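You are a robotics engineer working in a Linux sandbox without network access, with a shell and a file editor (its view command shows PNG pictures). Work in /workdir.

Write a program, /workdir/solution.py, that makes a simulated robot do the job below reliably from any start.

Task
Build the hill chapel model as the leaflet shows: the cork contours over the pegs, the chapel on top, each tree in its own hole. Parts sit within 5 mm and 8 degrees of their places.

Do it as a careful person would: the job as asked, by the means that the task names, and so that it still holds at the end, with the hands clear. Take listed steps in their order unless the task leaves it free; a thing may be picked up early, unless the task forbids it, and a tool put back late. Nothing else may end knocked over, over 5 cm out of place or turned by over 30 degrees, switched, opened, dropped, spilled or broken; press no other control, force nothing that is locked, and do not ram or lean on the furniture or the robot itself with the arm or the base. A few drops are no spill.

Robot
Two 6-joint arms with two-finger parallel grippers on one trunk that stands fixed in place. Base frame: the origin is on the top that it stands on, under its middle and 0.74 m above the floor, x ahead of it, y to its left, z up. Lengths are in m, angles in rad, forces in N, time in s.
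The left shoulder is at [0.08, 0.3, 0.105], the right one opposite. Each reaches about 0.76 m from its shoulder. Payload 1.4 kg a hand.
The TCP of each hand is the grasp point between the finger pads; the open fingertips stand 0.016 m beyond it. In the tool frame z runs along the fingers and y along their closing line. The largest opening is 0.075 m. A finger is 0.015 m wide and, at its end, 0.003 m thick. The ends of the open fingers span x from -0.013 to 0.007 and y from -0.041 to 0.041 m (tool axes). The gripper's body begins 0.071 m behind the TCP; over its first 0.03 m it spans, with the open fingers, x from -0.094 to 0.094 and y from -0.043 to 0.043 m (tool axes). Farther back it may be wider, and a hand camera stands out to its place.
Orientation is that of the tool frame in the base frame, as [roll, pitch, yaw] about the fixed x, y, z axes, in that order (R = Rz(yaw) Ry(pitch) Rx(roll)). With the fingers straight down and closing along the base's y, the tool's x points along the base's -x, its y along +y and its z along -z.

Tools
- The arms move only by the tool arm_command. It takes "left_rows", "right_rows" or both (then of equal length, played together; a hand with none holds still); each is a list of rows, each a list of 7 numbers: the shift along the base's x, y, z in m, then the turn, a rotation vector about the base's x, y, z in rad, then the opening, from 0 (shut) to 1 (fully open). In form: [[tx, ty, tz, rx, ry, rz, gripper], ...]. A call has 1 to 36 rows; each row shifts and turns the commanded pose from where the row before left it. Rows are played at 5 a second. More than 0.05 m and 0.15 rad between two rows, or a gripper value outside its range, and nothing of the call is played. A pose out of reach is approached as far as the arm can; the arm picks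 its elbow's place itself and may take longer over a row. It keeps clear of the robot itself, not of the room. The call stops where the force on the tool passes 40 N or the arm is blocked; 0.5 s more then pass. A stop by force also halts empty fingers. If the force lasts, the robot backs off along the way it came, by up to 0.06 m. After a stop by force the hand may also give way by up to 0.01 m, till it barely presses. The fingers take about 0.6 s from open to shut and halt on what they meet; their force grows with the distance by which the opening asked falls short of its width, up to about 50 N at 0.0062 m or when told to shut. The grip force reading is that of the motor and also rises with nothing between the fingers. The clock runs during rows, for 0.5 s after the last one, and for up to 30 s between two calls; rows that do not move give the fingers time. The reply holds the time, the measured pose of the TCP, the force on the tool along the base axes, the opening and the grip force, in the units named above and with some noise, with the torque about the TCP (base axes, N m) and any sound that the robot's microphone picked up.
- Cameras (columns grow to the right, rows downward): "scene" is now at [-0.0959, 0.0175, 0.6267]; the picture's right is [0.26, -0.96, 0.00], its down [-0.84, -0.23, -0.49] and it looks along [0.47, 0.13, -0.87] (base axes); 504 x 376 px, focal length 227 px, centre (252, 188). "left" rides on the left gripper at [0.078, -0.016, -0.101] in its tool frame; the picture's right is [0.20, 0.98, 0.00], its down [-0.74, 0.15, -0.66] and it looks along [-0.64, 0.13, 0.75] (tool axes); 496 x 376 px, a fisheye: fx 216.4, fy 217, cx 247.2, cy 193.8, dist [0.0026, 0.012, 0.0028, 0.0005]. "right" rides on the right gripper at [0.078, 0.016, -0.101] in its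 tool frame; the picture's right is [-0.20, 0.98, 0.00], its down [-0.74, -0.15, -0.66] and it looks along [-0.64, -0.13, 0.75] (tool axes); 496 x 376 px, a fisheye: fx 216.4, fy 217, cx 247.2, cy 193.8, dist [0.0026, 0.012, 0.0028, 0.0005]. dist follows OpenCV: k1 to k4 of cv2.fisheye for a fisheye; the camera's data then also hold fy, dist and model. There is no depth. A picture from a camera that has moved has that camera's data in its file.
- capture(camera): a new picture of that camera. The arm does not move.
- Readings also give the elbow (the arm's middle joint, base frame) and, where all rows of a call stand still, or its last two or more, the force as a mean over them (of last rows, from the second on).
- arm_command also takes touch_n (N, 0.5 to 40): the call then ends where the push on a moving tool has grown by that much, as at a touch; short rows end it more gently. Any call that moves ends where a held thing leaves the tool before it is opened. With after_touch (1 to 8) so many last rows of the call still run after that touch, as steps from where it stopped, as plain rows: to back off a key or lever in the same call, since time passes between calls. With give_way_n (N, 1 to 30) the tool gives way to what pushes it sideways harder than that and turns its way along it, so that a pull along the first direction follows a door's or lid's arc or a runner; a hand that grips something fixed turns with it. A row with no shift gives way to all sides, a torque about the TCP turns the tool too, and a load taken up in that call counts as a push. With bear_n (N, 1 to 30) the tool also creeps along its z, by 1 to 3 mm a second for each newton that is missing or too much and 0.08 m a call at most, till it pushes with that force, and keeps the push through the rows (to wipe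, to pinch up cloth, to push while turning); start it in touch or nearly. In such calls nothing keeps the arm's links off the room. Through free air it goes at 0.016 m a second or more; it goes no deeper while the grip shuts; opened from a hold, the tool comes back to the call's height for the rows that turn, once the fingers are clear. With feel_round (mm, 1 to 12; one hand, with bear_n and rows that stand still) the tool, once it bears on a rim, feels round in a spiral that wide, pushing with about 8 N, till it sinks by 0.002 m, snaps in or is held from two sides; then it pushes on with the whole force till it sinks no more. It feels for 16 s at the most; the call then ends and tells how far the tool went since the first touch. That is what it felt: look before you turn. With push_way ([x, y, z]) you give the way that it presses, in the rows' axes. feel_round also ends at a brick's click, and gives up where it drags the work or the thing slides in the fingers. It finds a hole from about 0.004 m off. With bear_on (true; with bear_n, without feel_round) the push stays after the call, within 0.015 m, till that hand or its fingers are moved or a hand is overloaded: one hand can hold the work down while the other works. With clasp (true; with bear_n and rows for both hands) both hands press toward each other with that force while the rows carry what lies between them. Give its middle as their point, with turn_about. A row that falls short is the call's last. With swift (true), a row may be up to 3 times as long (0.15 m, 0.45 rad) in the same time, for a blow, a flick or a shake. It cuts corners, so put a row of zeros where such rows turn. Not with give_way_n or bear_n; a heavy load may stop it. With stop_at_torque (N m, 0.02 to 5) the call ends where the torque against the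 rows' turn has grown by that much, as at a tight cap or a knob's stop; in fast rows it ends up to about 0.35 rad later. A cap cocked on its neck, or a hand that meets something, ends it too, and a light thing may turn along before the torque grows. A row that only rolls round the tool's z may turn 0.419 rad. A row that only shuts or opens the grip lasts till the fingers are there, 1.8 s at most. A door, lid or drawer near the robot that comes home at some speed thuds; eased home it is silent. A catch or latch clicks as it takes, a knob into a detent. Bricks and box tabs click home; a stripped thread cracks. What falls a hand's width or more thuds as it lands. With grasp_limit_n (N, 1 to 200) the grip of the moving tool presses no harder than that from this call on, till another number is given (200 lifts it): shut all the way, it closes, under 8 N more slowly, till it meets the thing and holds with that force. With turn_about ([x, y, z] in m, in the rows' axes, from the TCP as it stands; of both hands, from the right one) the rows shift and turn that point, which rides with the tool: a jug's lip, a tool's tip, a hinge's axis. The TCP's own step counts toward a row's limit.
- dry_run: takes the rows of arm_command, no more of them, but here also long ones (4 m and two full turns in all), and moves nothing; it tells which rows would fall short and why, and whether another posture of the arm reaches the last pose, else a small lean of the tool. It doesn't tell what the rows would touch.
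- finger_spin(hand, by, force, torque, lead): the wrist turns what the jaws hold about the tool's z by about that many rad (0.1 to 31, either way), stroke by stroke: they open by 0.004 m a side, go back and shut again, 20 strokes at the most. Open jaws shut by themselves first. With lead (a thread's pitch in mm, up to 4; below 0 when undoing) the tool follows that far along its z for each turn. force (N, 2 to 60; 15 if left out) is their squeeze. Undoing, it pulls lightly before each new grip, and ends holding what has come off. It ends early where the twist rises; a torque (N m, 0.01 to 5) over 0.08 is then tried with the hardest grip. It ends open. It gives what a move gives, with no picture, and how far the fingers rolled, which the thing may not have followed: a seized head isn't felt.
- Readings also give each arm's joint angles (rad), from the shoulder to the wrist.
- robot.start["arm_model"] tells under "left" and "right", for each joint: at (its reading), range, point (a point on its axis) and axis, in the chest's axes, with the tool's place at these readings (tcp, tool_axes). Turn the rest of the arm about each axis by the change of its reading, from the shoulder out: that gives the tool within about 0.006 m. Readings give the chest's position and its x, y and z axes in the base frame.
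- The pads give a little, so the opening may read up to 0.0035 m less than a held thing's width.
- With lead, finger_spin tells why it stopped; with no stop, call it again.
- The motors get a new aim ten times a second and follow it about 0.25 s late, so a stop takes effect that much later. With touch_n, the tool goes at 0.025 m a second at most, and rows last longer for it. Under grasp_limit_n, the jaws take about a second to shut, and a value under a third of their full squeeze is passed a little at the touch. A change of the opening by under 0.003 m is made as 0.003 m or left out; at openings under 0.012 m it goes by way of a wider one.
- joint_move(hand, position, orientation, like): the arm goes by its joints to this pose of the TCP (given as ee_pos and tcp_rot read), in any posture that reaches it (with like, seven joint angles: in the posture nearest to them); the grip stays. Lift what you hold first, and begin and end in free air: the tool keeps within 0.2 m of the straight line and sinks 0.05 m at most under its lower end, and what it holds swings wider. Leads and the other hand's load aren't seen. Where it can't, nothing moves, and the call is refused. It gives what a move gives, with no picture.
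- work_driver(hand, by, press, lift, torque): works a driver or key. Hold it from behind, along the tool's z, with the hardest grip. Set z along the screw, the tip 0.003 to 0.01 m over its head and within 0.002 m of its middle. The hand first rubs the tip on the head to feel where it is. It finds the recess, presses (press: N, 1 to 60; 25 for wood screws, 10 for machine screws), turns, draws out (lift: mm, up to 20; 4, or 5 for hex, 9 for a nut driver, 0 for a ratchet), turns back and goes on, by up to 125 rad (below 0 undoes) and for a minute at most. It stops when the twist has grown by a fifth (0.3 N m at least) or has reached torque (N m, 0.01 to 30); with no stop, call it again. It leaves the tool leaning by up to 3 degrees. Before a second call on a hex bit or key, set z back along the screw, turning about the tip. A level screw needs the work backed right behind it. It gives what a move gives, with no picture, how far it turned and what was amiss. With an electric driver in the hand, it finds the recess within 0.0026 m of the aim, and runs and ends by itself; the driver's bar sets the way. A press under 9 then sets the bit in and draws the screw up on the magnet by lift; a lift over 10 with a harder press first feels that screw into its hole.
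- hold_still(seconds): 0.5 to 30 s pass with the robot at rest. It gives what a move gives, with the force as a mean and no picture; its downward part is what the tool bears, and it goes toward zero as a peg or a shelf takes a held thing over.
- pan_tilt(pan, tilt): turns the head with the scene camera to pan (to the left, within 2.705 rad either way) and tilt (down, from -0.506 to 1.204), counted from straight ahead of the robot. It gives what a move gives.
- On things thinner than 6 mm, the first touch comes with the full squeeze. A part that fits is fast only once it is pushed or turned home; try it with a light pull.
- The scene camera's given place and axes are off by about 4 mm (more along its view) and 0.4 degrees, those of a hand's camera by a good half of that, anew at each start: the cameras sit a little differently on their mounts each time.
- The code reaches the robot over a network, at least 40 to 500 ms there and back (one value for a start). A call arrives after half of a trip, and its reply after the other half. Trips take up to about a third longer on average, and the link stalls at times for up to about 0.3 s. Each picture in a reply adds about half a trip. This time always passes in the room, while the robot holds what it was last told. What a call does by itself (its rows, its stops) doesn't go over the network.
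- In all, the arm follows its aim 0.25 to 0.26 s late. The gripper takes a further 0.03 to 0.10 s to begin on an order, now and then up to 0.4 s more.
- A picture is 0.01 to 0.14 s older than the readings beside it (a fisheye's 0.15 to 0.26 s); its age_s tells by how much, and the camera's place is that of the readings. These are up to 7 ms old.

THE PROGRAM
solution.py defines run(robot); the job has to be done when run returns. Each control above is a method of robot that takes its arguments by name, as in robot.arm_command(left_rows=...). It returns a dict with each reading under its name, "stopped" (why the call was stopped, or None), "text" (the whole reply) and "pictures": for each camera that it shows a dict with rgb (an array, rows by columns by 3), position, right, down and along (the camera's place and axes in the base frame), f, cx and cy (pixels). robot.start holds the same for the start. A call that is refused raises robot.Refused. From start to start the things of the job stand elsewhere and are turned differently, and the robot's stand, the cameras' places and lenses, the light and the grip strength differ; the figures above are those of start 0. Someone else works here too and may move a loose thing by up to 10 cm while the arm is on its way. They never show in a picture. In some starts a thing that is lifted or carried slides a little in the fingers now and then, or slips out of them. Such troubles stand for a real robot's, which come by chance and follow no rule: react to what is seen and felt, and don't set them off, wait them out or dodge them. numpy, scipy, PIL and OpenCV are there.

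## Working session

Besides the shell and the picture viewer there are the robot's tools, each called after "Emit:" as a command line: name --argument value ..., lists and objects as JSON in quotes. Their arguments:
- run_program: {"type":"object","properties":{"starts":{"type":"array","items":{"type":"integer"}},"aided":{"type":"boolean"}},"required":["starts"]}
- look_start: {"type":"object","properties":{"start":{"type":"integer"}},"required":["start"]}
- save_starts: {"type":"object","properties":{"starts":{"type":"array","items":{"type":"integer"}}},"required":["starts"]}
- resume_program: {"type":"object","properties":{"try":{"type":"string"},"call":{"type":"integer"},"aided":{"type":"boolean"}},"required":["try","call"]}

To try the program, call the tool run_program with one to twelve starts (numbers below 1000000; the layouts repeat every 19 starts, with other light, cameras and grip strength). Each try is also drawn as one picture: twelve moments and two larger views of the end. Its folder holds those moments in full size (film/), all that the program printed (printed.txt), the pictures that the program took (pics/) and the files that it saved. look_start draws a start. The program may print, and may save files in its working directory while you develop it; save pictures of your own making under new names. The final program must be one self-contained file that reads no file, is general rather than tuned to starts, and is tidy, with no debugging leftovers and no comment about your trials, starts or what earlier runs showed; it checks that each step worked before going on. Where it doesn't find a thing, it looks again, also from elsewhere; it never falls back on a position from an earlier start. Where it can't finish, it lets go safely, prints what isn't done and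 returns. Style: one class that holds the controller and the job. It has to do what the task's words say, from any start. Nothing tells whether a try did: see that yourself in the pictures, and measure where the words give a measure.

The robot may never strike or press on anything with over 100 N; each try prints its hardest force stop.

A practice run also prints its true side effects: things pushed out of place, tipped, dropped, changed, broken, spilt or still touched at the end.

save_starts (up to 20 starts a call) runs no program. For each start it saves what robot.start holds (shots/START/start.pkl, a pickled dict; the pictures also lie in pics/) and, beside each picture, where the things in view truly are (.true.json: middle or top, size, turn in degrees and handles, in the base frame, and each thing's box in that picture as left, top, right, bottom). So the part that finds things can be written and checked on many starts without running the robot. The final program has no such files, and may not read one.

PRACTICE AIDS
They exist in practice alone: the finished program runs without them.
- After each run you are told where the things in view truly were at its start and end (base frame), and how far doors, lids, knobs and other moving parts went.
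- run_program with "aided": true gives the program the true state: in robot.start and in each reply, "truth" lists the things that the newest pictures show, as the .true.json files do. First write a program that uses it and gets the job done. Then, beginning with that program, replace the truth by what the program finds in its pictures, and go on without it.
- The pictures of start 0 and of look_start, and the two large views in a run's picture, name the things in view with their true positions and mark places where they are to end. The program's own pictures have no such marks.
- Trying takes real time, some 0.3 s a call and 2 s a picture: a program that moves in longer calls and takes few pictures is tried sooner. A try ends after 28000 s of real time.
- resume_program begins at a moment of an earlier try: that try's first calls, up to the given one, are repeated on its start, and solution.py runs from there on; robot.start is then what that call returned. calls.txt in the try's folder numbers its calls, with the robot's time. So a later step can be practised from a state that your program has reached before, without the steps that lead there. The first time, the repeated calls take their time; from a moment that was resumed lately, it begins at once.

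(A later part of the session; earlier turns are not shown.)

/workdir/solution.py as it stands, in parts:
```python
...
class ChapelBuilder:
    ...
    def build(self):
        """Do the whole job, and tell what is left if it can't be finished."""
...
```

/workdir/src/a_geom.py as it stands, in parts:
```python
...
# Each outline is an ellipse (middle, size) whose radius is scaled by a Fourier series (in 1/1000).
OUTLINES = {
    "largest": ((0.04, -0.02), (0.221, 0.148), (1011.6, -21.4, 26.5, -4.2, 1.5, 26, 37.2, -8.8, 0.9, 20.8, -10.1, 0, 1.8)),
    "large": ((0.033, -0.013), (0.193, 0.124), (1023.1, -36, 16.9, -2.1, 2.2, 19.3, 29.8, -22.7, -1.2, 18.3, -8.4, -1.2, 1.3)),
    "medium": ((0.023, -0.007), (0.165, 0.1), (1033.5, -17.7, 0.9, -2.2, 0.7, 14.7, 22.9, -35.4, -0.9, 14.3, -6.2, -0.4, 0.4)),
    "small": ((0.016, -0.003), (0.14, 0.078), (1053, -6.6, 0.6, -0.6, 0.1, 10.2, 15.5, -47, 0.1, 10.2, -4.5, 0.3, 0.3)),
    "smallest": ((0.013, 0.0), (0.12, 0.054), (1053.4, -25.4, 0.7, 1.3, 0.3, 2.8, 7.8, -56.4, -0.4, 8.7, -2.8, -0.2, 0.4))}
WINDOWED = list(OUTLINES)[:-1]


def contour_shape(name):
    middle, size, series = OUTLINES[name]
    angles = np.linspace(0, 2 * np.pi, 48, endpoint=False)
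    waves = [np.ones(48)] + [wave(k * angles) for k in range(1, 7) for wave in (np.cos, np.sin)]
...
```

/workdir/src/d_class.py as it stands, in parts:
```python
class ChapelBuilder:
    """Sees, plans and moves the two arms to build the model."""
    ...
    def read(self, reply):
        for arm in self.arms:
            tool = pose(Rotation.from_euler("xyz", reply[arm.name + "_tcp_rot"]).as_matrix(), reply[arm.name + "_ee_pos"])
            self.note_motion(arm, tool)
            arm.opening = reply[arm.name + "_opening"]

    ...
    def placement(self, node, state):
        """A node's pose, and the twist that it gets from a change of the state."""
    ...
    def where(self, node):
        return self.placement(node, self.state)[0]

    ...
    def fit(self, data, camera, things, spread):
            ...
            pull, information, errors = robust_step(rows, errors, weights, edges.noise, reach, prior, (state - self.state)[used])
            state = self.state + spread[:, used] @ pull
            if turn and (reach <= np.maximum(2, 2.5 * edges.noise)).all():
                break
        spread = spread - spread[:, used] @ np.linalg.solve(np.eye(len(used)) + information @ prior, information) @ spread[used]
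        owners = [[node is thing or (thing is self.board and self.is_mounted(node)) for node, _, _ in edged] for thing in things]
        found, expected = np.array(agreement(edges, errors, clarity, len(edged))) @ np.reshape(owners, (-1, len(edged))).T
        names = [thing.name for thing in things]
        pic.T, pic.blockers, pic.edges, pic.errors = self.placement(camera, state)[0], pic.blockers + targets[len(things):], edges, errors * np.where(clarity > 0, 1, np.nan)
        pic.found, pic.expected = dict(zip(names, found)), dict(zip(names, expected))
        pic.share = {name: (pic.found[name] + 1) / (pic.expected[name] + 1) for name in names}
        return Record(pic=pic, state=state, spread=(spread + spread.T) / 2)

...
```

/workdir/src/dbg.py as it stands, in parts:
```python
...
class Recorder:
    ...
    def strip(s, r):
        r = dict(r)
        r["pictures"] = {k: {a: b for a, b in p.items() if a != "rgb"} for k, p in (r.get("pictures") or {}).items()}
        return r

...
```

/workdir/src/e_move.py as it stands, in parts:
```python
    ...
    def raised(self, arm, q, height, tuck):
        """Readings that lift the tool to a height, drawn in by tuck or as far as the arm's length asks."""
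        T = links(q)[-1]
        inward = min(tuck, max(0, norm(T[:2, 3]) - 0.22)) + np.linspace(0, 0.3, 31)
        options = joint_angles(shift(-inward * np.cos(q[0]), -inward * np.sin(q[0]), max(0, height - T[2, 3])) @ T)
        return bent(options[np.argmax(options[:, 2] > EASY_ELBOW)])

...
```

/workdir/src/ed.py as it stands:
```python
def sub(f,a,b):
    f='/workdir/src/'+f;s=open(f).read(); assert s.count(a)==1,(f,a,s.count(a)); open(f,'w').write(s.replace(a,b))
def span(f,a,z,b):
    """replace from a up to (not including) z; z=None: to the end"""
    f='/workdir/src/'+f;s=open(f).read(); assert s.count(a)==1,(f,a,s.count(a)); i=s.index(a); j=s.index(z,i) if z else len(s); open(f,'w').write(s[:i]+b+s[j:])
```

```bash
cd /workdir/src; cat f_job.py
```

```text
    # ----------------------------------------------------------------------------------- handling

    def approach(self, arm, thing, grasp):
        """Bring the open hand over a part, following it if it has been moved. Gives the tool's pose
        in the part's frame, or None."""
        for _ in range(3):
            depth = self.depth_of(thing)
            cost, turn = self.ways(arm, thing.kind, grasp, self.where(thing), depth, self.obstacles(thing), False, 0.3)
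            tool = self.where(thing) @ turn[0] @ grasp.T[0]
            if np.isinf(cost[0]) or not self.travel(arm, self.hover(arm, tool, rise(depth)), grasp.width[0] + 2 * grasp.play[0]):
                return None
            self.look(arm.camera, thing)
            if thing not in self.sure_things():
                return None
            if (abs(between(tool, self.where(thing) @ turn[0] @ grasp.T[0])) < 3 * BOUNDS).all():
                return turn[0] @ grasp.T[0]
        return None

    def reach_in(self, arm, thing, hold, lift):
        """Lower the fingers to the pose hold in a part's frame; true if they get there."""
        pads, weights = 0.01 * Z, np.array([1, 1, 1, 0.05, 0.05, 0.03])
        before = self.where(thing) @ hold
        if not self.glide(arm, [backed_off(before, lift, 0)]):
            return False
        self.look(arm.camera, thing)
        tool = self.where(thing) @ hold
        return (thing in self.sure_things() and (abs(between(before, tool)) < 2 * BOUNDS).all()
                and self.settle(arm, backed_off(tool, lift, 0), pads, weights * (1, 1, 0.4, 1, 1, 1), 0.002, 2) < 0.004
                and self.glide(arm, [tool]) and self.settle(arm, tool, pads, weights, 0.0015, 2) < 0.004)

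    def pinch(self, arm, thing, hold, grasp):
        """Shut the fingers on a part; true if they stop at its width."""
        if not (self.drive(arm, [], grip=0) and -0.006 < arm.opening - grasp.width[0] < 0.004):
            self.loosen(thing, JOLT * thing.freedom)
            return False
        # The pads centre the part and, unless it is round, turn it square to themselves.
        drift = between(np.eye(4), self.relative(thing, arm) @ hold) * (1, 0, 1, 0.5, 1, 0.5)
        square = hold if thing.kind in TREES else grasp.T[0]
        doubt = 1.5 * SLIDE + JOLT * (2.5 * norm(between(hold, square)[3:]) + (not self.is_upright(thing)))
        self.put_node(thing, arm, nudged(np.eye(4), drift) @ inverse(square), doubt)
        arm.held, arm.width = thing, arm.opening
        return True

    def drag(self, arm, thing, tow):
        """Pull a contour along by the fingertips in its window, then leave it to be looked for."""
        T, start = self.where(thing), self.where(arm)
        end, down = T @ tow.tool, shift(z=-0.006)
        self.glide(arm, [down @ start, down @ end], 0.008, free=False)
        self.glide(arm, [shift(*0.005 * unit((start - end)[:3, 3])) @ self.where(arm)], free=False)
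        self.put_node(thing, None, laid_down(thing.kind, T @ tow.end), JOLT * FLAT)
        thing.sure = False

    def perform(self, move):
        """Make a planned move; the arm ends clear of the part, with an empty hand."""
        arm, thing, grasp = move.arm, move.thing, move.grasp
        hold, lift = self.approach(arm, thing, grasp), rise(self.depth_of(thing))
        if hold is None:
            return
        posture, there = self.readings_for(arm, self.where(thing) @ hold), self.reach_in(arm, thing, hold, lift)
        if there and move.tow:
            self.drag(arm, thing, move.tow)
            self.withdraw(arm, lift + 0.006)
        elif there and self.pinch(arm, thing, hold, grasp):
            self.withdraw(arm, lift)
            for _ in range(2):
                if self.holds(arm):
                    self.put(arm, grasp, move.target)
            if self.holds(arm):
                self.set_aside(arm, grasp, move.seat)
        else:
            arm.fumbles.append(posture)
            self.withdraw(arm, lift, grasp.width[0] + 2 * grasp.play[0])
            self.look(arm.camera, thing)

    def holds(self, arm):
        """Whether the hand still holds its part; one that has slipped out counts as lost."""
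        if arm.held and arm.opening < arm.width - 0.007:
            self.lose(arm)
        return bool(arm.held)

    def lose(self, arm):
        thing, arm.held = arm.held, None
        self.put_node(thing, None, self.where(thing), JOLT)
        thing.sure = False

    def withdraw(self, arm, lift, opening=None):
        """Lift the hand and draw it back; with an opening, the fingers go there first."""
        if opening is not None:
            self.drive(arm, [], grip=opening)
        tool = self.where(arm)
        self.glide(arm, [backed_off(tool, lift, 0), self.tool_at(arm, self.hover(arm, tool, lift))], free=False)

    def watch(self, arm, slide=1.0):
        """Look at a held part, which may have slid; true if it is still held and seen."""
        if not self.holds(arm):
            return False
        thing = arm.held
        self.loosen(thing, slide * SLIDE)
        pic = self.look(arm.camera, thing)
        if not thing.sure and self.search(thing, [pic]):
            self.look(arm.camera, thing)
        seen, thing.sure = thing.sure, True
        return seen

    def carry(self, arm, grasp, target):
        """Bring the held part over a place. Gives that place, turned as suits the hand, with the height
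        from which the part may be let fall; or None."""
        thing, base = arm.held, target.base
        for _ in range(4):
            hold = Record(**{**vars(grasp), "T": self.relative(arm, thing)[None]})
            cost, variant = self.ways(arm, thing.kind, hold, self.goal_of(target), target.mouth, self.obstacles(), True, 0)
            turned = place(base, target.T @ pose(variant[0, :3, :3]), target.mouth, drop=variant[0, 2, 3])
            tool = self.goal_of(turned) @ hold.T[0]
            if np.isinf(cost[0]):
                return None
            arrived = self.travel(arm, self.hover(arm, tool, rise(target.mouth)))
            if not (self.watch(arm, 2) or (arm.held and not base)):
                return None
            if base and not base.sure:
                if not self.find(base):
                    return None
            elif arrived and (abs(between(tool, self.goal_of(turned) @ self.relative(arm, thing))) < 2 * BOUNDS).all():
                return turned
        return None

    def lower(self, arm, target):
        """Line the held part up over a place and bring it down; true once it is on."""
        thing, base, mouth, trim = arm.held, target.base, target.mouth, np.zeros(3)

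        def steer(height, z_weight, tolerance, tries, **options):
            weights = np.array([1, 1, z_weight, 0.03, 0.03, 0.03 * (thing.kind not in TREES) + 0.003])
            return self.settle(arm, tool(height), self.relative(thing, arm)[:3, 3], weights, tolerance, tries, **options)

        def tool(height):
            return pose(position=trim + height * Z) @ self.goal_of(target) @ self.relative(arm, thing)

        def in_sight(slide):
            return self.watch(arm, slide) and (not base or base.sure)

        def sink(height, forces):
            self.glide(arm, [tool(height - 0.003)], 0.008, free=False)
            for force in forces:
                if between(tool(height), self.where(arm))[2] > 0.0025:
                    self.shove(arm, tool(height), self.relative(thing, arm)[:3, 3], force)

        for share in (1, 0, 1.7, -0.7, 0):
            self.glide(arm, [tool(mouth + 0.007)])
            seen = in_sight(1)
            if arm.held and not base:
                steer(0.003, 1, 0.0015, 2)
                steer(0, 1, 0.001, 1, free=False)
                return self.holds(arm)
            if not seen:
                return False
            steer(mouth + 0.003, 0.5, 0.001, 2)
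            if not in_sight(0.3):
                return False
            steer(mouth + 0.0025, 0.4, 0.0007, 4)
            steer(mouth - 0.004, 0.4, 0, 1, free=False)
            sink(max(mouth - 0.012, 0), (4, 8))
            self.loosen(base, FLAT * BOUNDS / 4)
            self.loosen(arm, 2 * DRIFT)
            # A hand that gives way sideways may have swung the part about the pads.
            if not in_sight(1 + np.r_[0, 0, 0, Y] * norm(between(tool(0), self.where(arm))[:2]) / 0.0012):
                return False
            offset = misfit(thing.kind, self.where(thing), pose(position=trim) @ self.goal_of(target))
            if mouth - offset[2] > max(0.004, 1.5 * norm(offset[:2])) and norm(offset[3:5]) < 0.15:
                if offset[2] > target.drop + 0.004:
                    sink(target.drop, (5, 10, 15))
                self.loosen(base, FLAT * BOUNDS / 3)
                return True
            # The part rests on the mouth; if it seems higher or lower, its distance from the camera is misjudged.
            ray = unit((self.where(thing) - self.where(arm.camera))[:3, 3])
            trim = share * ray * np.clip((offset[2] + trim[2] - mouth) * ray[2] / (ray[2] ** 2 + 0.05), -0.004, 0.004)
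            self.glide(arm, [backed_off(self.where(arm), mouth + 0.007 - offset[2], 0)], free=False)
        return False

    def put(self, arm, grasp, target):
        """Put the held part in a place; true once it is let go."""
        thing, target = arm.held, self.carry(arm, grasp, target)
        if not target:
            return False
        on = self.lower(arm, target)
        offset = misfit(thing.kind, self.where(thing), self.goal_of(target))
        lift, height = max(rise(target.mouth) - max(offset[2], 0), 0), np.clip(offset[2], 0, target.mouth)
        if not on:
            arm.fumbles.append(arm.q)
            self.withdraw(arm, lift)
            return False
        arm.held = None
        self.withdraw(arm, lift, grasp.width[0] + RELEASE * grasp.play[0])
        if target.base:
            self.inspect(arm, thing, target, height)
        else:
            self.put_node(thing, None, shift(*offset[:2]) @ target.T, BOUNDS / 2 * (FLAT if target.T[2, 2] > 0.9 else 1))
            thing.sure = thing.kind not in TREES
        return True

    def inspect(self, arm, thing, target, highest):
        """See how far down into its place a part has come."""
        data, trials = self.snap(arm.camera), []
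        sigmas = np.array([0.0006, 0.0006, 0.002, 0.025, 0.025, 0.015])
        for height in np.arange(0, highest + 0.005, 0.005):
            self.put_node(thing, target.base, target.T @ shift(z=height), sigmas)
            share = self.fit(data, arm.camera, self.sure_things(), self.spread).pic.share[thing.name]
            trials.append((share if height else max(share, 0.3), -height))
        self.put_node(thing, target.base, target.T @ shift(z=-max(trials)[1]), sigmas)
        self.absorb(data, arm.camera, thing)

    def press(self, thing, seat):
        """Push a contour that hangs on the pegs down, with a finger on either side of them."""
        goal, others = self.goal_of(seat), self.obstacles(thing)
        costs = np.array([self.ways(arm, thing.kind, PRESSES, goal, 0.02, others, False, 0.5)[0] for arm in self.arms])
        number, way = np.unravel_index(costs.argmin(), costs.shape)
        arm, tool, lift = self.arms[number], goal @ PRESSES.T[way], rise(seat.mouth)
        if np.isfinite(costs.min()) and self.travel(arm, self.readings_for(arm, backed_off(tool, lift, 0.02)), PRESSES.width[way]):
            self.look(arm.camera)
            if thing.sure and self.board.sure:
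                tool = self.goal_of(seat) @ PRESSES.T[way]
                self.glide(arm, [backed_off(tool, lift, 0)])
                self.glide(arm, [backed_off(tool, -0.002, 0)], 0.008, free=False)
                self.shove(arm, tool, 0.016 * Z, 12)
                self.glide(arm, [backed_off(tool, lift, 0), backed_off(tool, lift, 0.02)], free=False)
                self.loosen(self.board, FLAT * BOUNDS / 3)
                self.inspect(arm, thing, seat, seat.mouth)

    def set_aside(self, arm, grasp, seat):
        """Get rid of a held part that can't go on its seat as it is held. A tree goes back to the rack."""
        thing = arm.held
        if thing.kind in TREES:
            self.put(arm, grasp, self.slots[thing.name])
        if self.holds(arm):
            hold = Record(**{**vars(grasp), "T": self.relative(arm, thing)[None]})
            takes = np.array([[0 if other is arm else np.inf] for other in self.arms])
            spot = self.relay(thing, seat, hold, takes, self.obstacles())[1]
            if spot is None or not self.put(arm, grasp, place(None, spot)):
                self.let_go(arm)

    def let_go(self, arm):
        """Lower what a hand holds till it or the hand is about to touch something, and leave it there."""
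        if self.holds(arm):
            tools = shift(z=-np.arange(0, 0.4, 0.003)) @ self.where(arm)
            gaps = self.clearance(arm, self.readings_for(arm, tools), arm.opening, self.obstacles(), self.load_of(arm))
            self.glide(arm, [tools[np.argmax(gaps < 0.002)]], free=False)
            self.lose(arm)
            self.withdraw(arm, 0.02, arm.width + 0.012)

    # ------------------------------------------------------------------------------------ the job

    def nearest_arm(self, point):
        return min(self.arms, key=lambda arm: norm(self.where(arm.parent)[:3, 3] - point))

    def middle_of(self, thing):
        return apply(self.where(thing), thing.shape.middle[None])[0]

    def find(self, thing):
        """Look for a thing from where the cameras are, then from the hands, outward from where it was."""
        thing.sought += 1
        pics = [self.look(self.scene)] + [self.look(arm.camera) for arm in self.arms if not self.is_parked(arm)]
        if self.search(thing, pics) or thing.kind == "leaflet":
            return thing.sure
        last = thing if thing.T is not None else self.board
        centre = self.middle_of(last)[:2] if last.T is not None else GRID[self.table].mean(0)
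        targets = GRID[::10, ::10][self.table[::10, ::10]]
        for number in range(14):
            if not len(targets):
                break
            target = targets[norm(targets - centre, axis=1).argmin()]
            targets = targets[norm(targets - target, axis=1) > 0.1 * (number > 0) - 0.01]
            holding = [arm for arm in self.arms if arm.held]
            pic = self.view((holding or [self.nearest_arm(np.r_[target, 0])])[0], np.r_[target, 0.02], (0.7, -0.7, 0)[number % 3])
            pics += [pic] if pic else []
            if pic and self.search(thing, pics[-3:]):
                return True
        return False

    def locate(self, *needed):
        """Look for whatever has left its place; true if the needed things are all found."""
        for thing in self.things.values():
            if not thing.sure and (thing in needed or thing.sought < 3):
                self.find(thing)
        return all(thing in self.sure_things() for thing in needed)

    def survey(self):
        """Find the table and the large things from the head, then the small ones from a hand."""
        def scene(data):
            pic = picture(data)
            pic.blockers = self.robot_solids()
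            prepare_search(pic, pic.blockers)
            return pic

        pics = [scene(self.robot.start["pictures"]["scene"])]
        for arm in self.arms:
            self.drive(arm, [arm.parked], 0.04)
        data = self.snap(self.scene)
        pics.append(scene(data))
        self.table, self.bare = table_cells(pics)
        for name, slot in self.slots.items():
            self.put_node(self.things[name], self.rack, slot.T, [0.0005, 0.0005, 0.0005, 0.02, 0.02, 0])
        for name in ("baseboard", "leaflet", *OUTLINES, "rack"):
            self.search(self.things[name], pics)
        pics = [self.absorb(data, self.scene)]
        for thing, turn in ((self.board, 0), (self.rack, 0.7), (self.rack, -0.7)):
            if thing.sure or self.find(thing):
                pics.append(self.view(self.nearest_arm(self.where(self.board)[:3, 3]), self.middle_of(thing), turn))
        for thing in self.things.values():
            if thing.sure or self.search(thing, [pic for pic in pics if pic]) or self.find(thing):
                footprint = grown(hull_of(np.c_[cells_at(apply(self.where(thing), thing.shape.corners))]), 0.012)
                self.table = hull_of(np.argwhere(self.table | footprint & (thing.kind != "leaflet")))
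                self.bare |= footprint & (thing.kind in GRASPS)

    def sits(self, thing, seat):
        """Whether a part is seen on its seat; if so, it counts as part of the model from now on."""
        T = self.relative(thing, self.board)
        if (abs(misfit(thing.kind, T, seat.T)) < BOUNDS * ((1, 1, 1.4, 1.8, 1.8, 1) if thing.kind in TREES else 1)).all():
            square = max(seat.T @ likenesses(thing.kind), key=lambda turned: turned[:3, 0] @ T[:3, 0])
            self.put_node(thing, self.board, *((T, BOUNDS / 4) if thing.kind in TREES else (square, SNUG)))
            seat.part = thing
        return seat.part is thing

    def mount(self, thing, seat):
        """Get a part onto its seat; true once it is seen to sit there."""
        turns = [0, 0.7, -0.7]
        for arm in self.arms:
            arm.fumbles = []
        for attempt in range(16):
            if not self.locate(self.board, thing, thing.parent or thing):
                return False
            if self.sits(thing, seat):
                return True
            offset = misfit(thing.kind, self.where(thing), self.goal_of(seat))
            nearly = (abs(offset * FLAT) < 2 * BOUNDS).all() and offset[2] < seat.mouth
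            if nearly and thing.kind in OUTLINES and attempt % 3:
                self.press(thing, seat)
            elif nearly and thing.kind not in OUTLINES and attempt % 2:
                self.loosen(thing, BOUNDS / 2)
                self.view(self.nearest_arm(self.middle_of(thing)), self.middle_of(thing), 0.7)
            elif move := self.next_move(thing, seat):
                self.perform(move)
            elif turns:
                self.view(self.nearest_arm(self.middle_of(thing)), self.middle_of(thing), turns.pop(0))
            else:
                break
        return False

    def open_seats(self):
        """The empty seats of the first step that has any."""
        return next(filter(None, ([seat for seat in stage if not seat.part] for stage in self.stages)), [])

    def review(self):
        """Look the finished model over; the seat of a part that isn't seen there is open again."""
        middle = self.middle_of(self.board)
        pics = [pic for turn in (0.8, -0.8) if (pic := self.view(self.nearest_arm(middle), middle, turn))]
        for seat in [seat for stage in self.stages for seat in stage if seat.kind not in OUTLINES]:
            found, expected = [sum(counts.get(seat.part.name, 0) for counts in both) for both in
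                               ([pic.found for pic in pics], [pic.expected for pic in pics])]
            if found < 0.3 * expected - 4:
                seat.part.sure, seat.part = False, None

    def assemble(self):
        """Fill the seats step by step and review the result; give up at the third setback."""
        setbacks = 0
        while self.open_seats() and setbacks < 3:
            if not self.mount(*self.choose(self.open_seats())):
                setbacks += 1
            elif not self.open_seats():
                self.review()
                setbacks += bool(self.open_seats())

    def build(self):
        """Do the whole job, and tell what is left if it can't be finished."""
        try:
            self.survey()
            self.assemble()
        except Exception as error:
            print("The work was broken off:", repr(error))
        for arm in self.arms:
            self.let_go(arm)
            self.park(arm)
        missing = [seat.name for stage in self.stages for seat in stage if not seat.part]
        print("Not done: " + ", ".join(missing) if missing else "The model is built.")
```

```bash
cd /workdir/src; cat dbg.py; cat ev.py t40.py
```

```text
import pickle, time, traceback, os
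np.set_printoptions(precision=1, suppress=True, linewidth=200)
LOG = open("log.txt", "w", buffering=1)


def short(n): return n.replace('model ', '').replace(' cork contour', '').replace('chapel ', '').replace('hill ', '')
def md(s): return ' '.join('%.1f' % v for v in np.r_[s[:3] * 1e3, np.degrees(s[3:])])


class Recorder:
    def __init__(s, robot):
        s.robot, s.start, s.Refused, s.log, s.n = robot, robot.start, robot.Refused, [("start", {}, s.strip(robot.start))], 0
        s.last = robot.start; s.wall = {}; s.t0 = time.time(); s.c0 = time.process_time(); s.depth = 0; s.time = robot.start.get('time', 0)

    def say(s, *a): print('%3d %5.0f' % (s.n, s.time) + '  ' * s.depth, *a, file=LOG)

    def strip(s, r):
        r = dict(r)
        r["pictures"] = {k: {a: b for a, b in p.items() if a != "rgb"} for k, p in (r.get("pictures") or {}).items()}
        return r

    def __getattr__(s, name):
        def call(**kw):
            t0 = time.time(); r = getattr(s.robot, name)(**kw); s.wall[name] = s.wall.get(name, 0) + time.time() - t0
            s.n += 1; s.time = r.get('time', s.time)
            s.log.append((name, kw, s.strip(r)))
            s.last = r
            if r.get("stopped"): s.say("STOPPED", r["stopped"])
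            for l in r.get('text', '').split('\n'):
                if 'heard' in l or 'out of reach' in l: s.say('SOUND', l)
            return r
        return call

    def save(s):
        print('wall', round(time.time() - s.t0), 'sim', round(s.time), 'cpu', round(time.process_time() - s.c0), 'calls', s.n)
        pickle.dump(s.log, open("log.pkl", "wb"))


def traced(name):
    def method(s, *a, **k):
        R = s.robot
        R.say(name, *[x.name for x in a if hasattr(x, 'name')]); R.depth += 1
        try: r = getattr(ChapelBuilder, name)(s, *a, **k)
        finally: R.depth -= 1
        if r is None or r is False: R.say(name, '->', r)
        return r
    return method


class Traced(ChapelBuilder):
    for _n in 'approach reach_in pinch drag put carry press set_aside let_go survey review'.split(): locals()[_n] = traced(_n)
    focus = None

    def assemble(s):
        try: super().assemble()
        except Exception:
            s.robot.say('CRASH', traceback.format_exc()); s.dump(); raise

    def mount(s, thing, seat):
        s.focus = thing, seat; s.dump()
        r = traced('mount')(s, thing, seat)
        return r

    def dump(s):
        pickle.dump({k: v for k, v in vars(s).items() if k not in ('robot', 'latest')}, open('state%03d.pkl' % s.robot.n, 'wb'))

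    def lower(s, *a):
        s.dump()
        return traced('lower')(s, *a)

    def plan(s, thing, seat, waiting=()):
        t0 = time.process_time(); r = super().plan(thing, seat, waiting)
        if not r: s.robot.say('NO PLAN', thing.name, '%.0fs' % (time.process_time() - t0)); s.dump()
        return r

    def perform(s, r):
        T = r.grasp.T[0]
        if r.tow: s.robot.say('plan', r.thing.name, r.arm.name, 'TOW', md(between(s.where(r.thing), s.where(r.thing) @ r.tow.end)))
        else: s.robot.say('plan', r.thing.name, r.arm.name, 'at', T[:3, 3] * 1e3, 'z', T[:3, 2], 'hard %.1f' % r.hardship, 'spot', None if r.target.base else r.target.T[:2, 3] * 1e3)
        focus, s.focus = s.focus, (r.thing, s.focus[1])
        super().perform(r)
        s.focus = focus

    def find(s, thing):
        s.dump()
        return traced('find')(s, thing)

    def search(s, thing, pics):
        t0 = time.process_time(); r = super().search(thing, pics)
        s.robot.say('search', thing.name, r and md(between(np.eye(4), s.where(thing))), r and getattr(thing.parent, 'name', ''), r and thing.freedom * 1, '%.0fs' % (time.process_time() - t0))
        return r

    def settle(s, arm, T, point, weights, *a, **k):
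        e = lambda: md(between(T @ shift(*point), s.where(arm) @ shift(*point)))
        before, n = e(), s.robot.n
        r = super().settle(arm, T, point, weights, *a, **k)
        s.robot.say('settle', before, '=>', e(), 'n', s.robot.n - n, 'F', np.array(s.robot.last.get(arm.name + '_contact_force', 0)).round())
        return r

    def glide(s, arm, poses, *a, **k):
        r = super().glide(arm, poses, *a, **k)
        s.robot.say('glide', md(between(poses[-1], s.where(arm))), 'F', np.array(s.robot.last[arm.name + '_contact_force']).round(), 'open %.1f' % (arm.opening * 1e3))
        return r

    def shove(s, arm, T, point, force):
        super().shove(arm, T, point, force)
        s.robot.say('shove', force, md(between(T, s.where(arm))), 'F', np.array(s.robot.log[-2][2].get(arm.name + '_contact_force', 0)).round())

    def travel(s, arm, goal, *a, **k):
        r = super().travel(arm, goal, *a, **k)
        s.robot.say('travel', arm.name, r, goal * 57.3, 'err', (arm.q - goal) * 1e3)
        return r

    def absorb(s, data, camera, wanted=None):
        sure = s.sure_things(); thing = s.focus and s.focus[0]
        rel = lambda: inverse(s.where(camera.parent)) @ s.where(thing)
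        before = rel() if thing and thing.T is not None else None; B = s.relative(s.board, camera.parent) if s.board.sure else None
        pic = super().absorb(data, camera, wanted)
        out = ['look %.2f' % (sum(pic.found.values()) / max(1, sum(pic.expected.values())))]
        out += ['%s %d/%d' % (n, pic.found[n], pic.expected[n]) for n in pic.found if (thing and n == thing.name) or (pic.expected[n] > 15 and pic.share[n] < .6)]
        out += ['LOST ' + t.name for t in sure if not t.sure]
        if before is not None:
            out += ['| upd', md(between(before, rel()))]
            if thing.parent is not None and thing.parent is not s.rack and s.board.sure:
                off = misfit(thing.kind, s.where(thing), s.goal_of(s.focus[1]))
                if norm(off[:2]) < .01: out += ['| off', md(off)]
        s.robot.say(*out)
        im = cv2.resize((255 * (pic.rgb / 255.) ** .75).astype(np.uint8)[:, :, ::-1], None, fx=2, fy=2, interpolation=cv2.INTER_CUBIC)
        for u, x, n in zip((pic.edges.pixel + .5) * 2 - .5, pic.errors, pic.edges.noise):
            cv2.circle(im, tuple(np.round(u * 16).astype(int).tolist()), 16, (255, 0, 0) if np.isnan(x) else (0, 255, 0) if abs(x) < 2 * n else (0, 0, 255), -1, cv2.LINE_AA, 4)
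        cv2.imwrite('fit%03d.jpg' % s.robot.n, im)
        return pic
import sys,re,glob
# events in the logs of a run
for f in sorted(glob.glob(f'/workdir/runs/{sys.argv[1]}*/log.txt'),key=lambda f:int(re.findall(r'start(\d+)',f)[0])):
    out=[];part=''
    for l in open(f):
        w=l.split()
        if len(w)<3 or not w[0].isdigit(): out.append(l.strip()[:100]);continue
        n,k=w[0],w[2]
        if k=='mount' and w[3]!='->': part=' '.join(w[3:5]) if w[4].isdigit() else w[3];continue
        e=None
        if k=='STOPPED': e='SLIP' if 'left the tool' in l else 'STOP '+l.split('):')[-1].strip()[:40]
        elif k=='SOUND': e=l.split('SOUND')[1].strip()[:50]
        elif 'LOST' in l: e=' '.join(re.findall(r'LOST \w+(?: \d)?(?= )',l+' '))
        elif k=='NO': e='NOPLAN'
        elif k=='DROP': e='**DROP '+' '.join(w[3:])
        elif len(w)>3 and w[3]=='->' and k in('approach','reach_in','pinch','carry','lower','find','travel'): e=k+'!'
        elif k=='travel' and w[4]=='False': e='travel!'
        elif k in('press','set_aside','drag','let_go','find') and w[3]!='->': e=k
        elif k=='plan' and 'None' not in l and 'TOW' not in l: e='relay '+w[3]
        elif k=='look' and 'upd' in l:
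            u=[float(x) for x in l.split('upd')[1].split()[:6]]
            if max(map(abs,u[:3]))>9 or max(map(abs,u[3:]))>9: e='upd(%s)'%' '.join('%.0f'%x for x in u)
        if e:
            if part: out.append('['+part+']');part=''
            out.append(n+':'+e)
    print(f.split('/')[-2],' '.join(out)[:int(sys.argv[2]) if sys.argv[2:] else 900])
# end poses against the seats (from the last truth of an aided run) and things that moved without the robot
from tools import *
for d in sorted(glob.glob(f'/workdir/runs/{sys.argv[1]}*')):
    L=pickle.load(open(d+'/log.pkl','rb'));last={}
    for n,(name,kw,r) in enumerate(L):
        t=r.get('truth') or []
        if t and sum('spruce' in x['name'] or 'birch' in x['name'] for x in t)==5 and len(t)>=14: last=t
    by={}
    for x in last: by.setdefault(short(x['name']),[]).append(x)
    B=true_poses(last)['baseboard'];worst=[]
    for st in stages():
        for s in st:
            G=B@s.T;m=apply(G,SHAPES[s.kind].middle[None])[0]
            x=min(by[s.kind],key=lambda x:norm(np.array(x['centre'])-m));f=360/FOLDS.get(s.kind,1)
            worst.append((norm(np.array(x['centre'])-m)*1e3,abs((x['yaw']-yaw_of(G)+f/2)%f-f/2)*(s.kind not in TREES),s.kind))
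    print(os.path.basename(d),'pos %.1f %s'%max(worst)[::2],'yaw %.1f %s'%max(worst,key=lambda w:w[1])[1:])
print(last[0])
```

```bash
cd /workdir/src; mkdir -p /workdir/bak/src09; cp [a-f]_*.py dbg.py /workdir/bak/src09/
cat > /tmp/e.py <<'EOF'
from ed import *
sub('d_class.py', "pic.T, pic.blockers, pic.edges, pic.errors = self.placement(camera, state)[0], pic.blockers + targets[len(things):], edges, errors * np.where(clarity > 0, 1, np.nan)",
 "pic.T, pic.blockers = self.placement(camera, state)[0], pic.blockers + targets[len(things):]")
sub('dbg.py', "class Traced(ChapelBuilder):\n", '''_agreement, _last = agreement, []


def agreement(edges, errors, clarity, count):
    _last[:] = edges, errors * np.where(clarity > 0, 1, np.nan)
    return _agreement(edges, errors, clarity, count)


class Traced(ChapelBuilder):
    def fit(s, *a):
        r = super().fit(*a); r.pic.edges, r.pic.errors = _last
        return r

''')
EOF
PYTHONPATH=. python3 /tmp/e.py
cat > final.py <<'EOF'


def run(robot):
    ChapelBuilder(robot).build()
EOF
cat > mkfinal.sh <<'EOF'
#!/bin/bash
cd /workdir/src; cat [a-f]_*.py final.py > /workdir/solution.py; python3 -m py_compile /workdir/solution.py
EOF
chmod +x mkfinal.sh; ./mkfinal.sh
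python3 - <<'EOF'
import ast,re,collections
src=open('/workdir/solution.py').read()
t=ast.parse(src)
words=collections.Counter(re.findall(r'[A-Za-z_]\w*',src))
for n in ast.walk(t):
    if isinstance(n,(ast.FunctionDef,ast.ClassDef)) and words[n.name]<2: print('unused def',n.name)
    if isinstance(n,ast.FunctionDef):
        st=collections.Counter();ld=collections.Counter()
        for m in ast.walk(n):
            if isinstance(m,ast.Name): (st if isinstance(m.ctx,ast.Store) else ld)[m.id]+=1
            if isinstance(m,ast.arg): st[m.arg]+=1
        for k in st:
            if not ld[k] and k not in('_','self'): print('unused local',n.name,k)
for n in t.body:
    if isinstance(n,ast.Assign):
        for m in ast.walk(n.targets[0]):
            if isinstance(m,ast.Name) and words[m.id]<2: print('unused const',m.id)
    if isinstance(n,(ast.Import,ast.ImportFrom)):
        for a in n.names:
            if words[a.asname or a.name]<2: print('unused import',a.name)
L=src.split('\n')
print(len(L),max(map(len,L)),sum(len(l)>120 for l in L),sum(len(l)>130 for l in L),sum(len(l)>140 for l in L))
print([l.strip() for l in L if '#' in l and '---' not in l])
EOF
```

```text
unused def run
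unused def __init__
unused local raised arm
1911 143 65 10 3
["# Colours of upward faces beside the table's: ln(red / green), ln(blue / green), ln(green).", '# Each outline is an ellipse (middle, size) whose radius is scaled by a Fourier series (in 1/1000).', "# Blur is symmetric in linear light, so the edge's place is refined there.", '# With the hand leaning back, the crown hides the trunk from the camera.', '# The fingertip crosses the window for one pace before it pulls.', '# Other stops leave the aim on the path, as far along as the tool got.', "# Failing a place to pinch it, one that is nearer to the middle of an arm's range will do for now.", '# The pads centre the part and, unless it is round, turn it square to themselves.', '# A hand that gives way sideways may have swung the part about the pads.', '# The part rests on the mouth; if it seems higher or lower, its distance from the camera is misjudged.']
```

```bash
cd /workdir/src; grep -n '.\{126,\}' [a-f]_*.py; grep -n 'raised' *.py
```

```text
a_geom.py:222:    "large": ((0.033, -0.013), (0.193, 0.124), (1023.1, -36, 16.9, -2.1, 2.2, 19.3, 29.8, -22.7, -1.2, 18.3, -8.4, -1.2, 1.3)),
a_geom.py:223:    "medium": ((0.023, -0.007), (0.165, 0.1), (1033.5, -17.7, 0.9, -2.2, 0.7, 14.7, 22.9, -35.4, -0.9, 14.3, -6.2, -0.4, 0.4)),
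a_geom.py:269:               *[loft([oblong(0.006, 0.0326, z, x) for z in (0.008, 0.021)], "glass") for x in (-0.022, -0.0073, 0.0073, 0.022)]),
a_geom.py:275:    rack=shape(loft([oblong(0.2208, 0.026, z) for z in (0, 0.02)], "grey", [bore(x, 0, 0.004, 0.02) for x in RACK_ROW.values()])),
a_geom.py:280:               shape(box((-0.035, 0.035), (-0.04, 0.04), (0, 0.2)), box((-0.042, 0.042), (-0.052, 0.052), (0.17, 0.31)), slack=None),
b_see.py:140:    edges = dict(pixel=pixels, across=across, step=step, strength=strength, owner=owner, shading=SHADING * colours[..., 0].max(0),
b_see.py:157:    likeness = np.maximum((steps * step).sum(2) / strength, (steps * shaded).sum(2) / np.maximum(norm(shaded, axis=2), 0.5 * strength))
b_see.py:260:    pairs = [np.dstack([odds(pic.tones, np.subtract(COLOURS[colour], (0, 0, 0.15))), odds(pic.tones, pic.backdrop)]) for pic in pics]
b_see.py:370:    peaks = cheapest(np.where((stain > 0.3 * stain.max()) & (stain == cv2.dilate(stain, np.ones((15, 15)))), -stain, np.inf), 3)
b_see.py:377:        scores = novelty(body, poses, pics) + 2 * (lines(apply(poses, body.dots[::2])).mean(1) - lines(apply(poses, cloud)).mean(1))
c_parts.py:138:                     for way in pinches((0, 0, 0.002), heading, 0, 0, tilts=np.radians((10, 25, 35, 43, 49, 54)), roll=roll)])
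d_class.py:14:            self.things[name] = self.new_node(name, None, None, [0] * 6, kind=kind, shape=SHAPES[kind], sure=False, missed=0, sought=0)
d_class.py:154:            pull, information, errors = robust_step(rows, errors, weights, edges.noise, reach, prior, (state - self.state)[used])
d_class.py:158:        spread = spread - spread[:, used] @ np.linalg.solve(np.eye(len(used)) + information @ prior, information) @ spread[used]
d_class.py:159:        owners = [[node is thing or (thing is self.board and self.is_mounted(node)) for node, _, _ in edged] for thing in things]
d_class.py:172:        loose = [thing for thing in things if best.pic.expected[thing.name] > 15 and (thing.parent is not self.board or thing is wanted)]
d_class.py:179:            better = [thing for thing in doubtful if trial.pic.share[thing.name] > max(0.55, best.pic.share[thing.name] + 0.2)]
d_class.py:252:        fits += [tried(None, T, fit.sigmas, fit.bonus) for fit in fits[:3] if not fit.parent for T in (fit.T, fit.T @ half_turn)]
d_class.py:259:                best.T = max(best.T @ likenesses(thing.kind), key=lambda turned: turned[:3, 0] @ self.where(self.board)[:3, 0])
e_move.py:122:        top = max([PEG_TOP] + [apply(solid.T, solid.shape.corners)[:, 2].max() for solid in things if solid.shape.radius < 0.2])
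e_move.py:155:        tilt, heading, away = np.array(list(product(np.radians(range(0, 61, 10)), np.radians(range(-90, 91, 15)), (0.17, 0.22, 0.28, 0.35)))).T
e_move.py:160:        clear = self.clearance(arm, q[order], FULL_OPENING, self.obstacles(), self.load_of(arm), 0.04) > 0.035 if order else []
e_plan.py:67:        return [Record(shape=SHAPES[other.kind], T=self.goal_of(other)) for stage in earlier for other in stage if not other.part]
e_plan.py:90:        pairings = [order for order in permutations(parts, len(seats)) if all(a.kind == b.kind for a, b in zip(order, seats))]
e_plan.py:96:            now, last = [self.options(seat.kind, self.goal_of(seat), seat.mouth, standing + more, True) for more in ([], filled)]
e_plan.py:183:            q, strains = self.strain(arm, np.array([nudged(T @ HOOKS.T[first], share * line) for share in np.linspace(0, 1, 8)]))
e_plan.py:196:        safe = (room > min(0.008, self.room_at(thing, T[None], others)[0])) & self.table[cells_at(apply(poses, thing.shape.corners))].all(-1)
e_plan.py:230:        near = [other for other in self.loose_parts() if other is not thing and all(move.thing is not other for move in waiting)]
e_plan.py:239:                    best = min(best, (max(first.hardship, move.hardship) + len(hindering), first), key=lambda pair: pair[0]) if first else best
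f_job.py:11:            if np.isinf(cost[0]) or not self.travel(arm, self.hover(arm, tool, rise(depth)), grasp.width[0] + 2 * grasp.play[0]):
f_job.py:217:        if np.isfinite(costs.min()) and self.travel(arm, self.readings_for(arm, backed_off(tool, lift, 0.02)), PRESSES.width[way]):
f_job.py:272:            pic = self.view((holding or [self.nearest_arm(np.r_[target, 0])])[0], np.r_[target, 0.02], (0.7, -0.7, 0)[number % 3])
e_move.py:112:    def raised(self, arm, q, height, tuck):
e_move.py:125:            path = [arm.q, *[self.raised(arm, q, top + extra, tuck) for q in (arm.q, goal)], goal]
```

```bash
cd /workdir/src; cat > /tmp/e.py <<'EOF'
from ed import *
sub('e_move.py', "def raised(self, arm, q, height, tuck):", "def raised(self, q, height, tuck):")
sub('e_move.py', "self.raised(arm, q, top + extra, tuck)", "self.raised(q, top + extra, tuck)")
# outlines
span('a_geom.py', "OUTLINES = {\n", "WINDOWED =", '''OUTLINES = {
    "largest": ((0.04, -0.02), (0.221, 0.148),
                (1011.6, -21.4, 26.5, -4.2, 1.5, 26, 37.2, -8.8, 0.9, 20.8, -10.1, 0, 1.8)),
    "large": ((0.033, -0.013), (0.193, 0.124),
              (1023.1, -36, 16.9, -2.1, 2.2, 19.3, 29.8, -22.7, -1.2, 18.3, -8.4, -1.2, 1.3)),
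    "medium": ((0.023, -0.007), (0.165, 0.1),
               (1033.5, -17.7, 0.9, -2.2, 0.7, 14.7, 22.9, -35.4, -0.9, 14.3, -6.2, -0.4, 0.4)),
    "small": ((0.016, -0.003), (0.14, 0.078),
              (1053, -6.6, 0.6, -0.6, 0.1, 10.2, 15.5, -47, 0.1, 10.2, -4.5, 0.3, 0.3)),
    "smallest": ((0.013, 0.0), (0.12, 0.054),
                 (1053.4, -25.4, 0.7, 1.3, 0.3, 2.8, 7.8, -56.4, -0.4, 8.7, -2.8, -0.2, 0.4))}
''')
EOF
cat ed.py
```

```text
def sub(f,a,b):
    f='/workdir/src/'+f;s=open(f).read(); assert s.count(a)==1,(f,a,s.count(a)); open(f,'w').write(s.replace(a,b))
def span(f,a,z,b):
    """replace from a up to (not including) z; z=None: to the end"""
    f='/workdir/src/'+f;s=open(f).read(); assert s.count(a)==1,(f,a,s.count(a)); i=s.index(a); j=s.index(z,i) if z else len(s); open(f,'w').write(s[:i]+b+s[j:])
```

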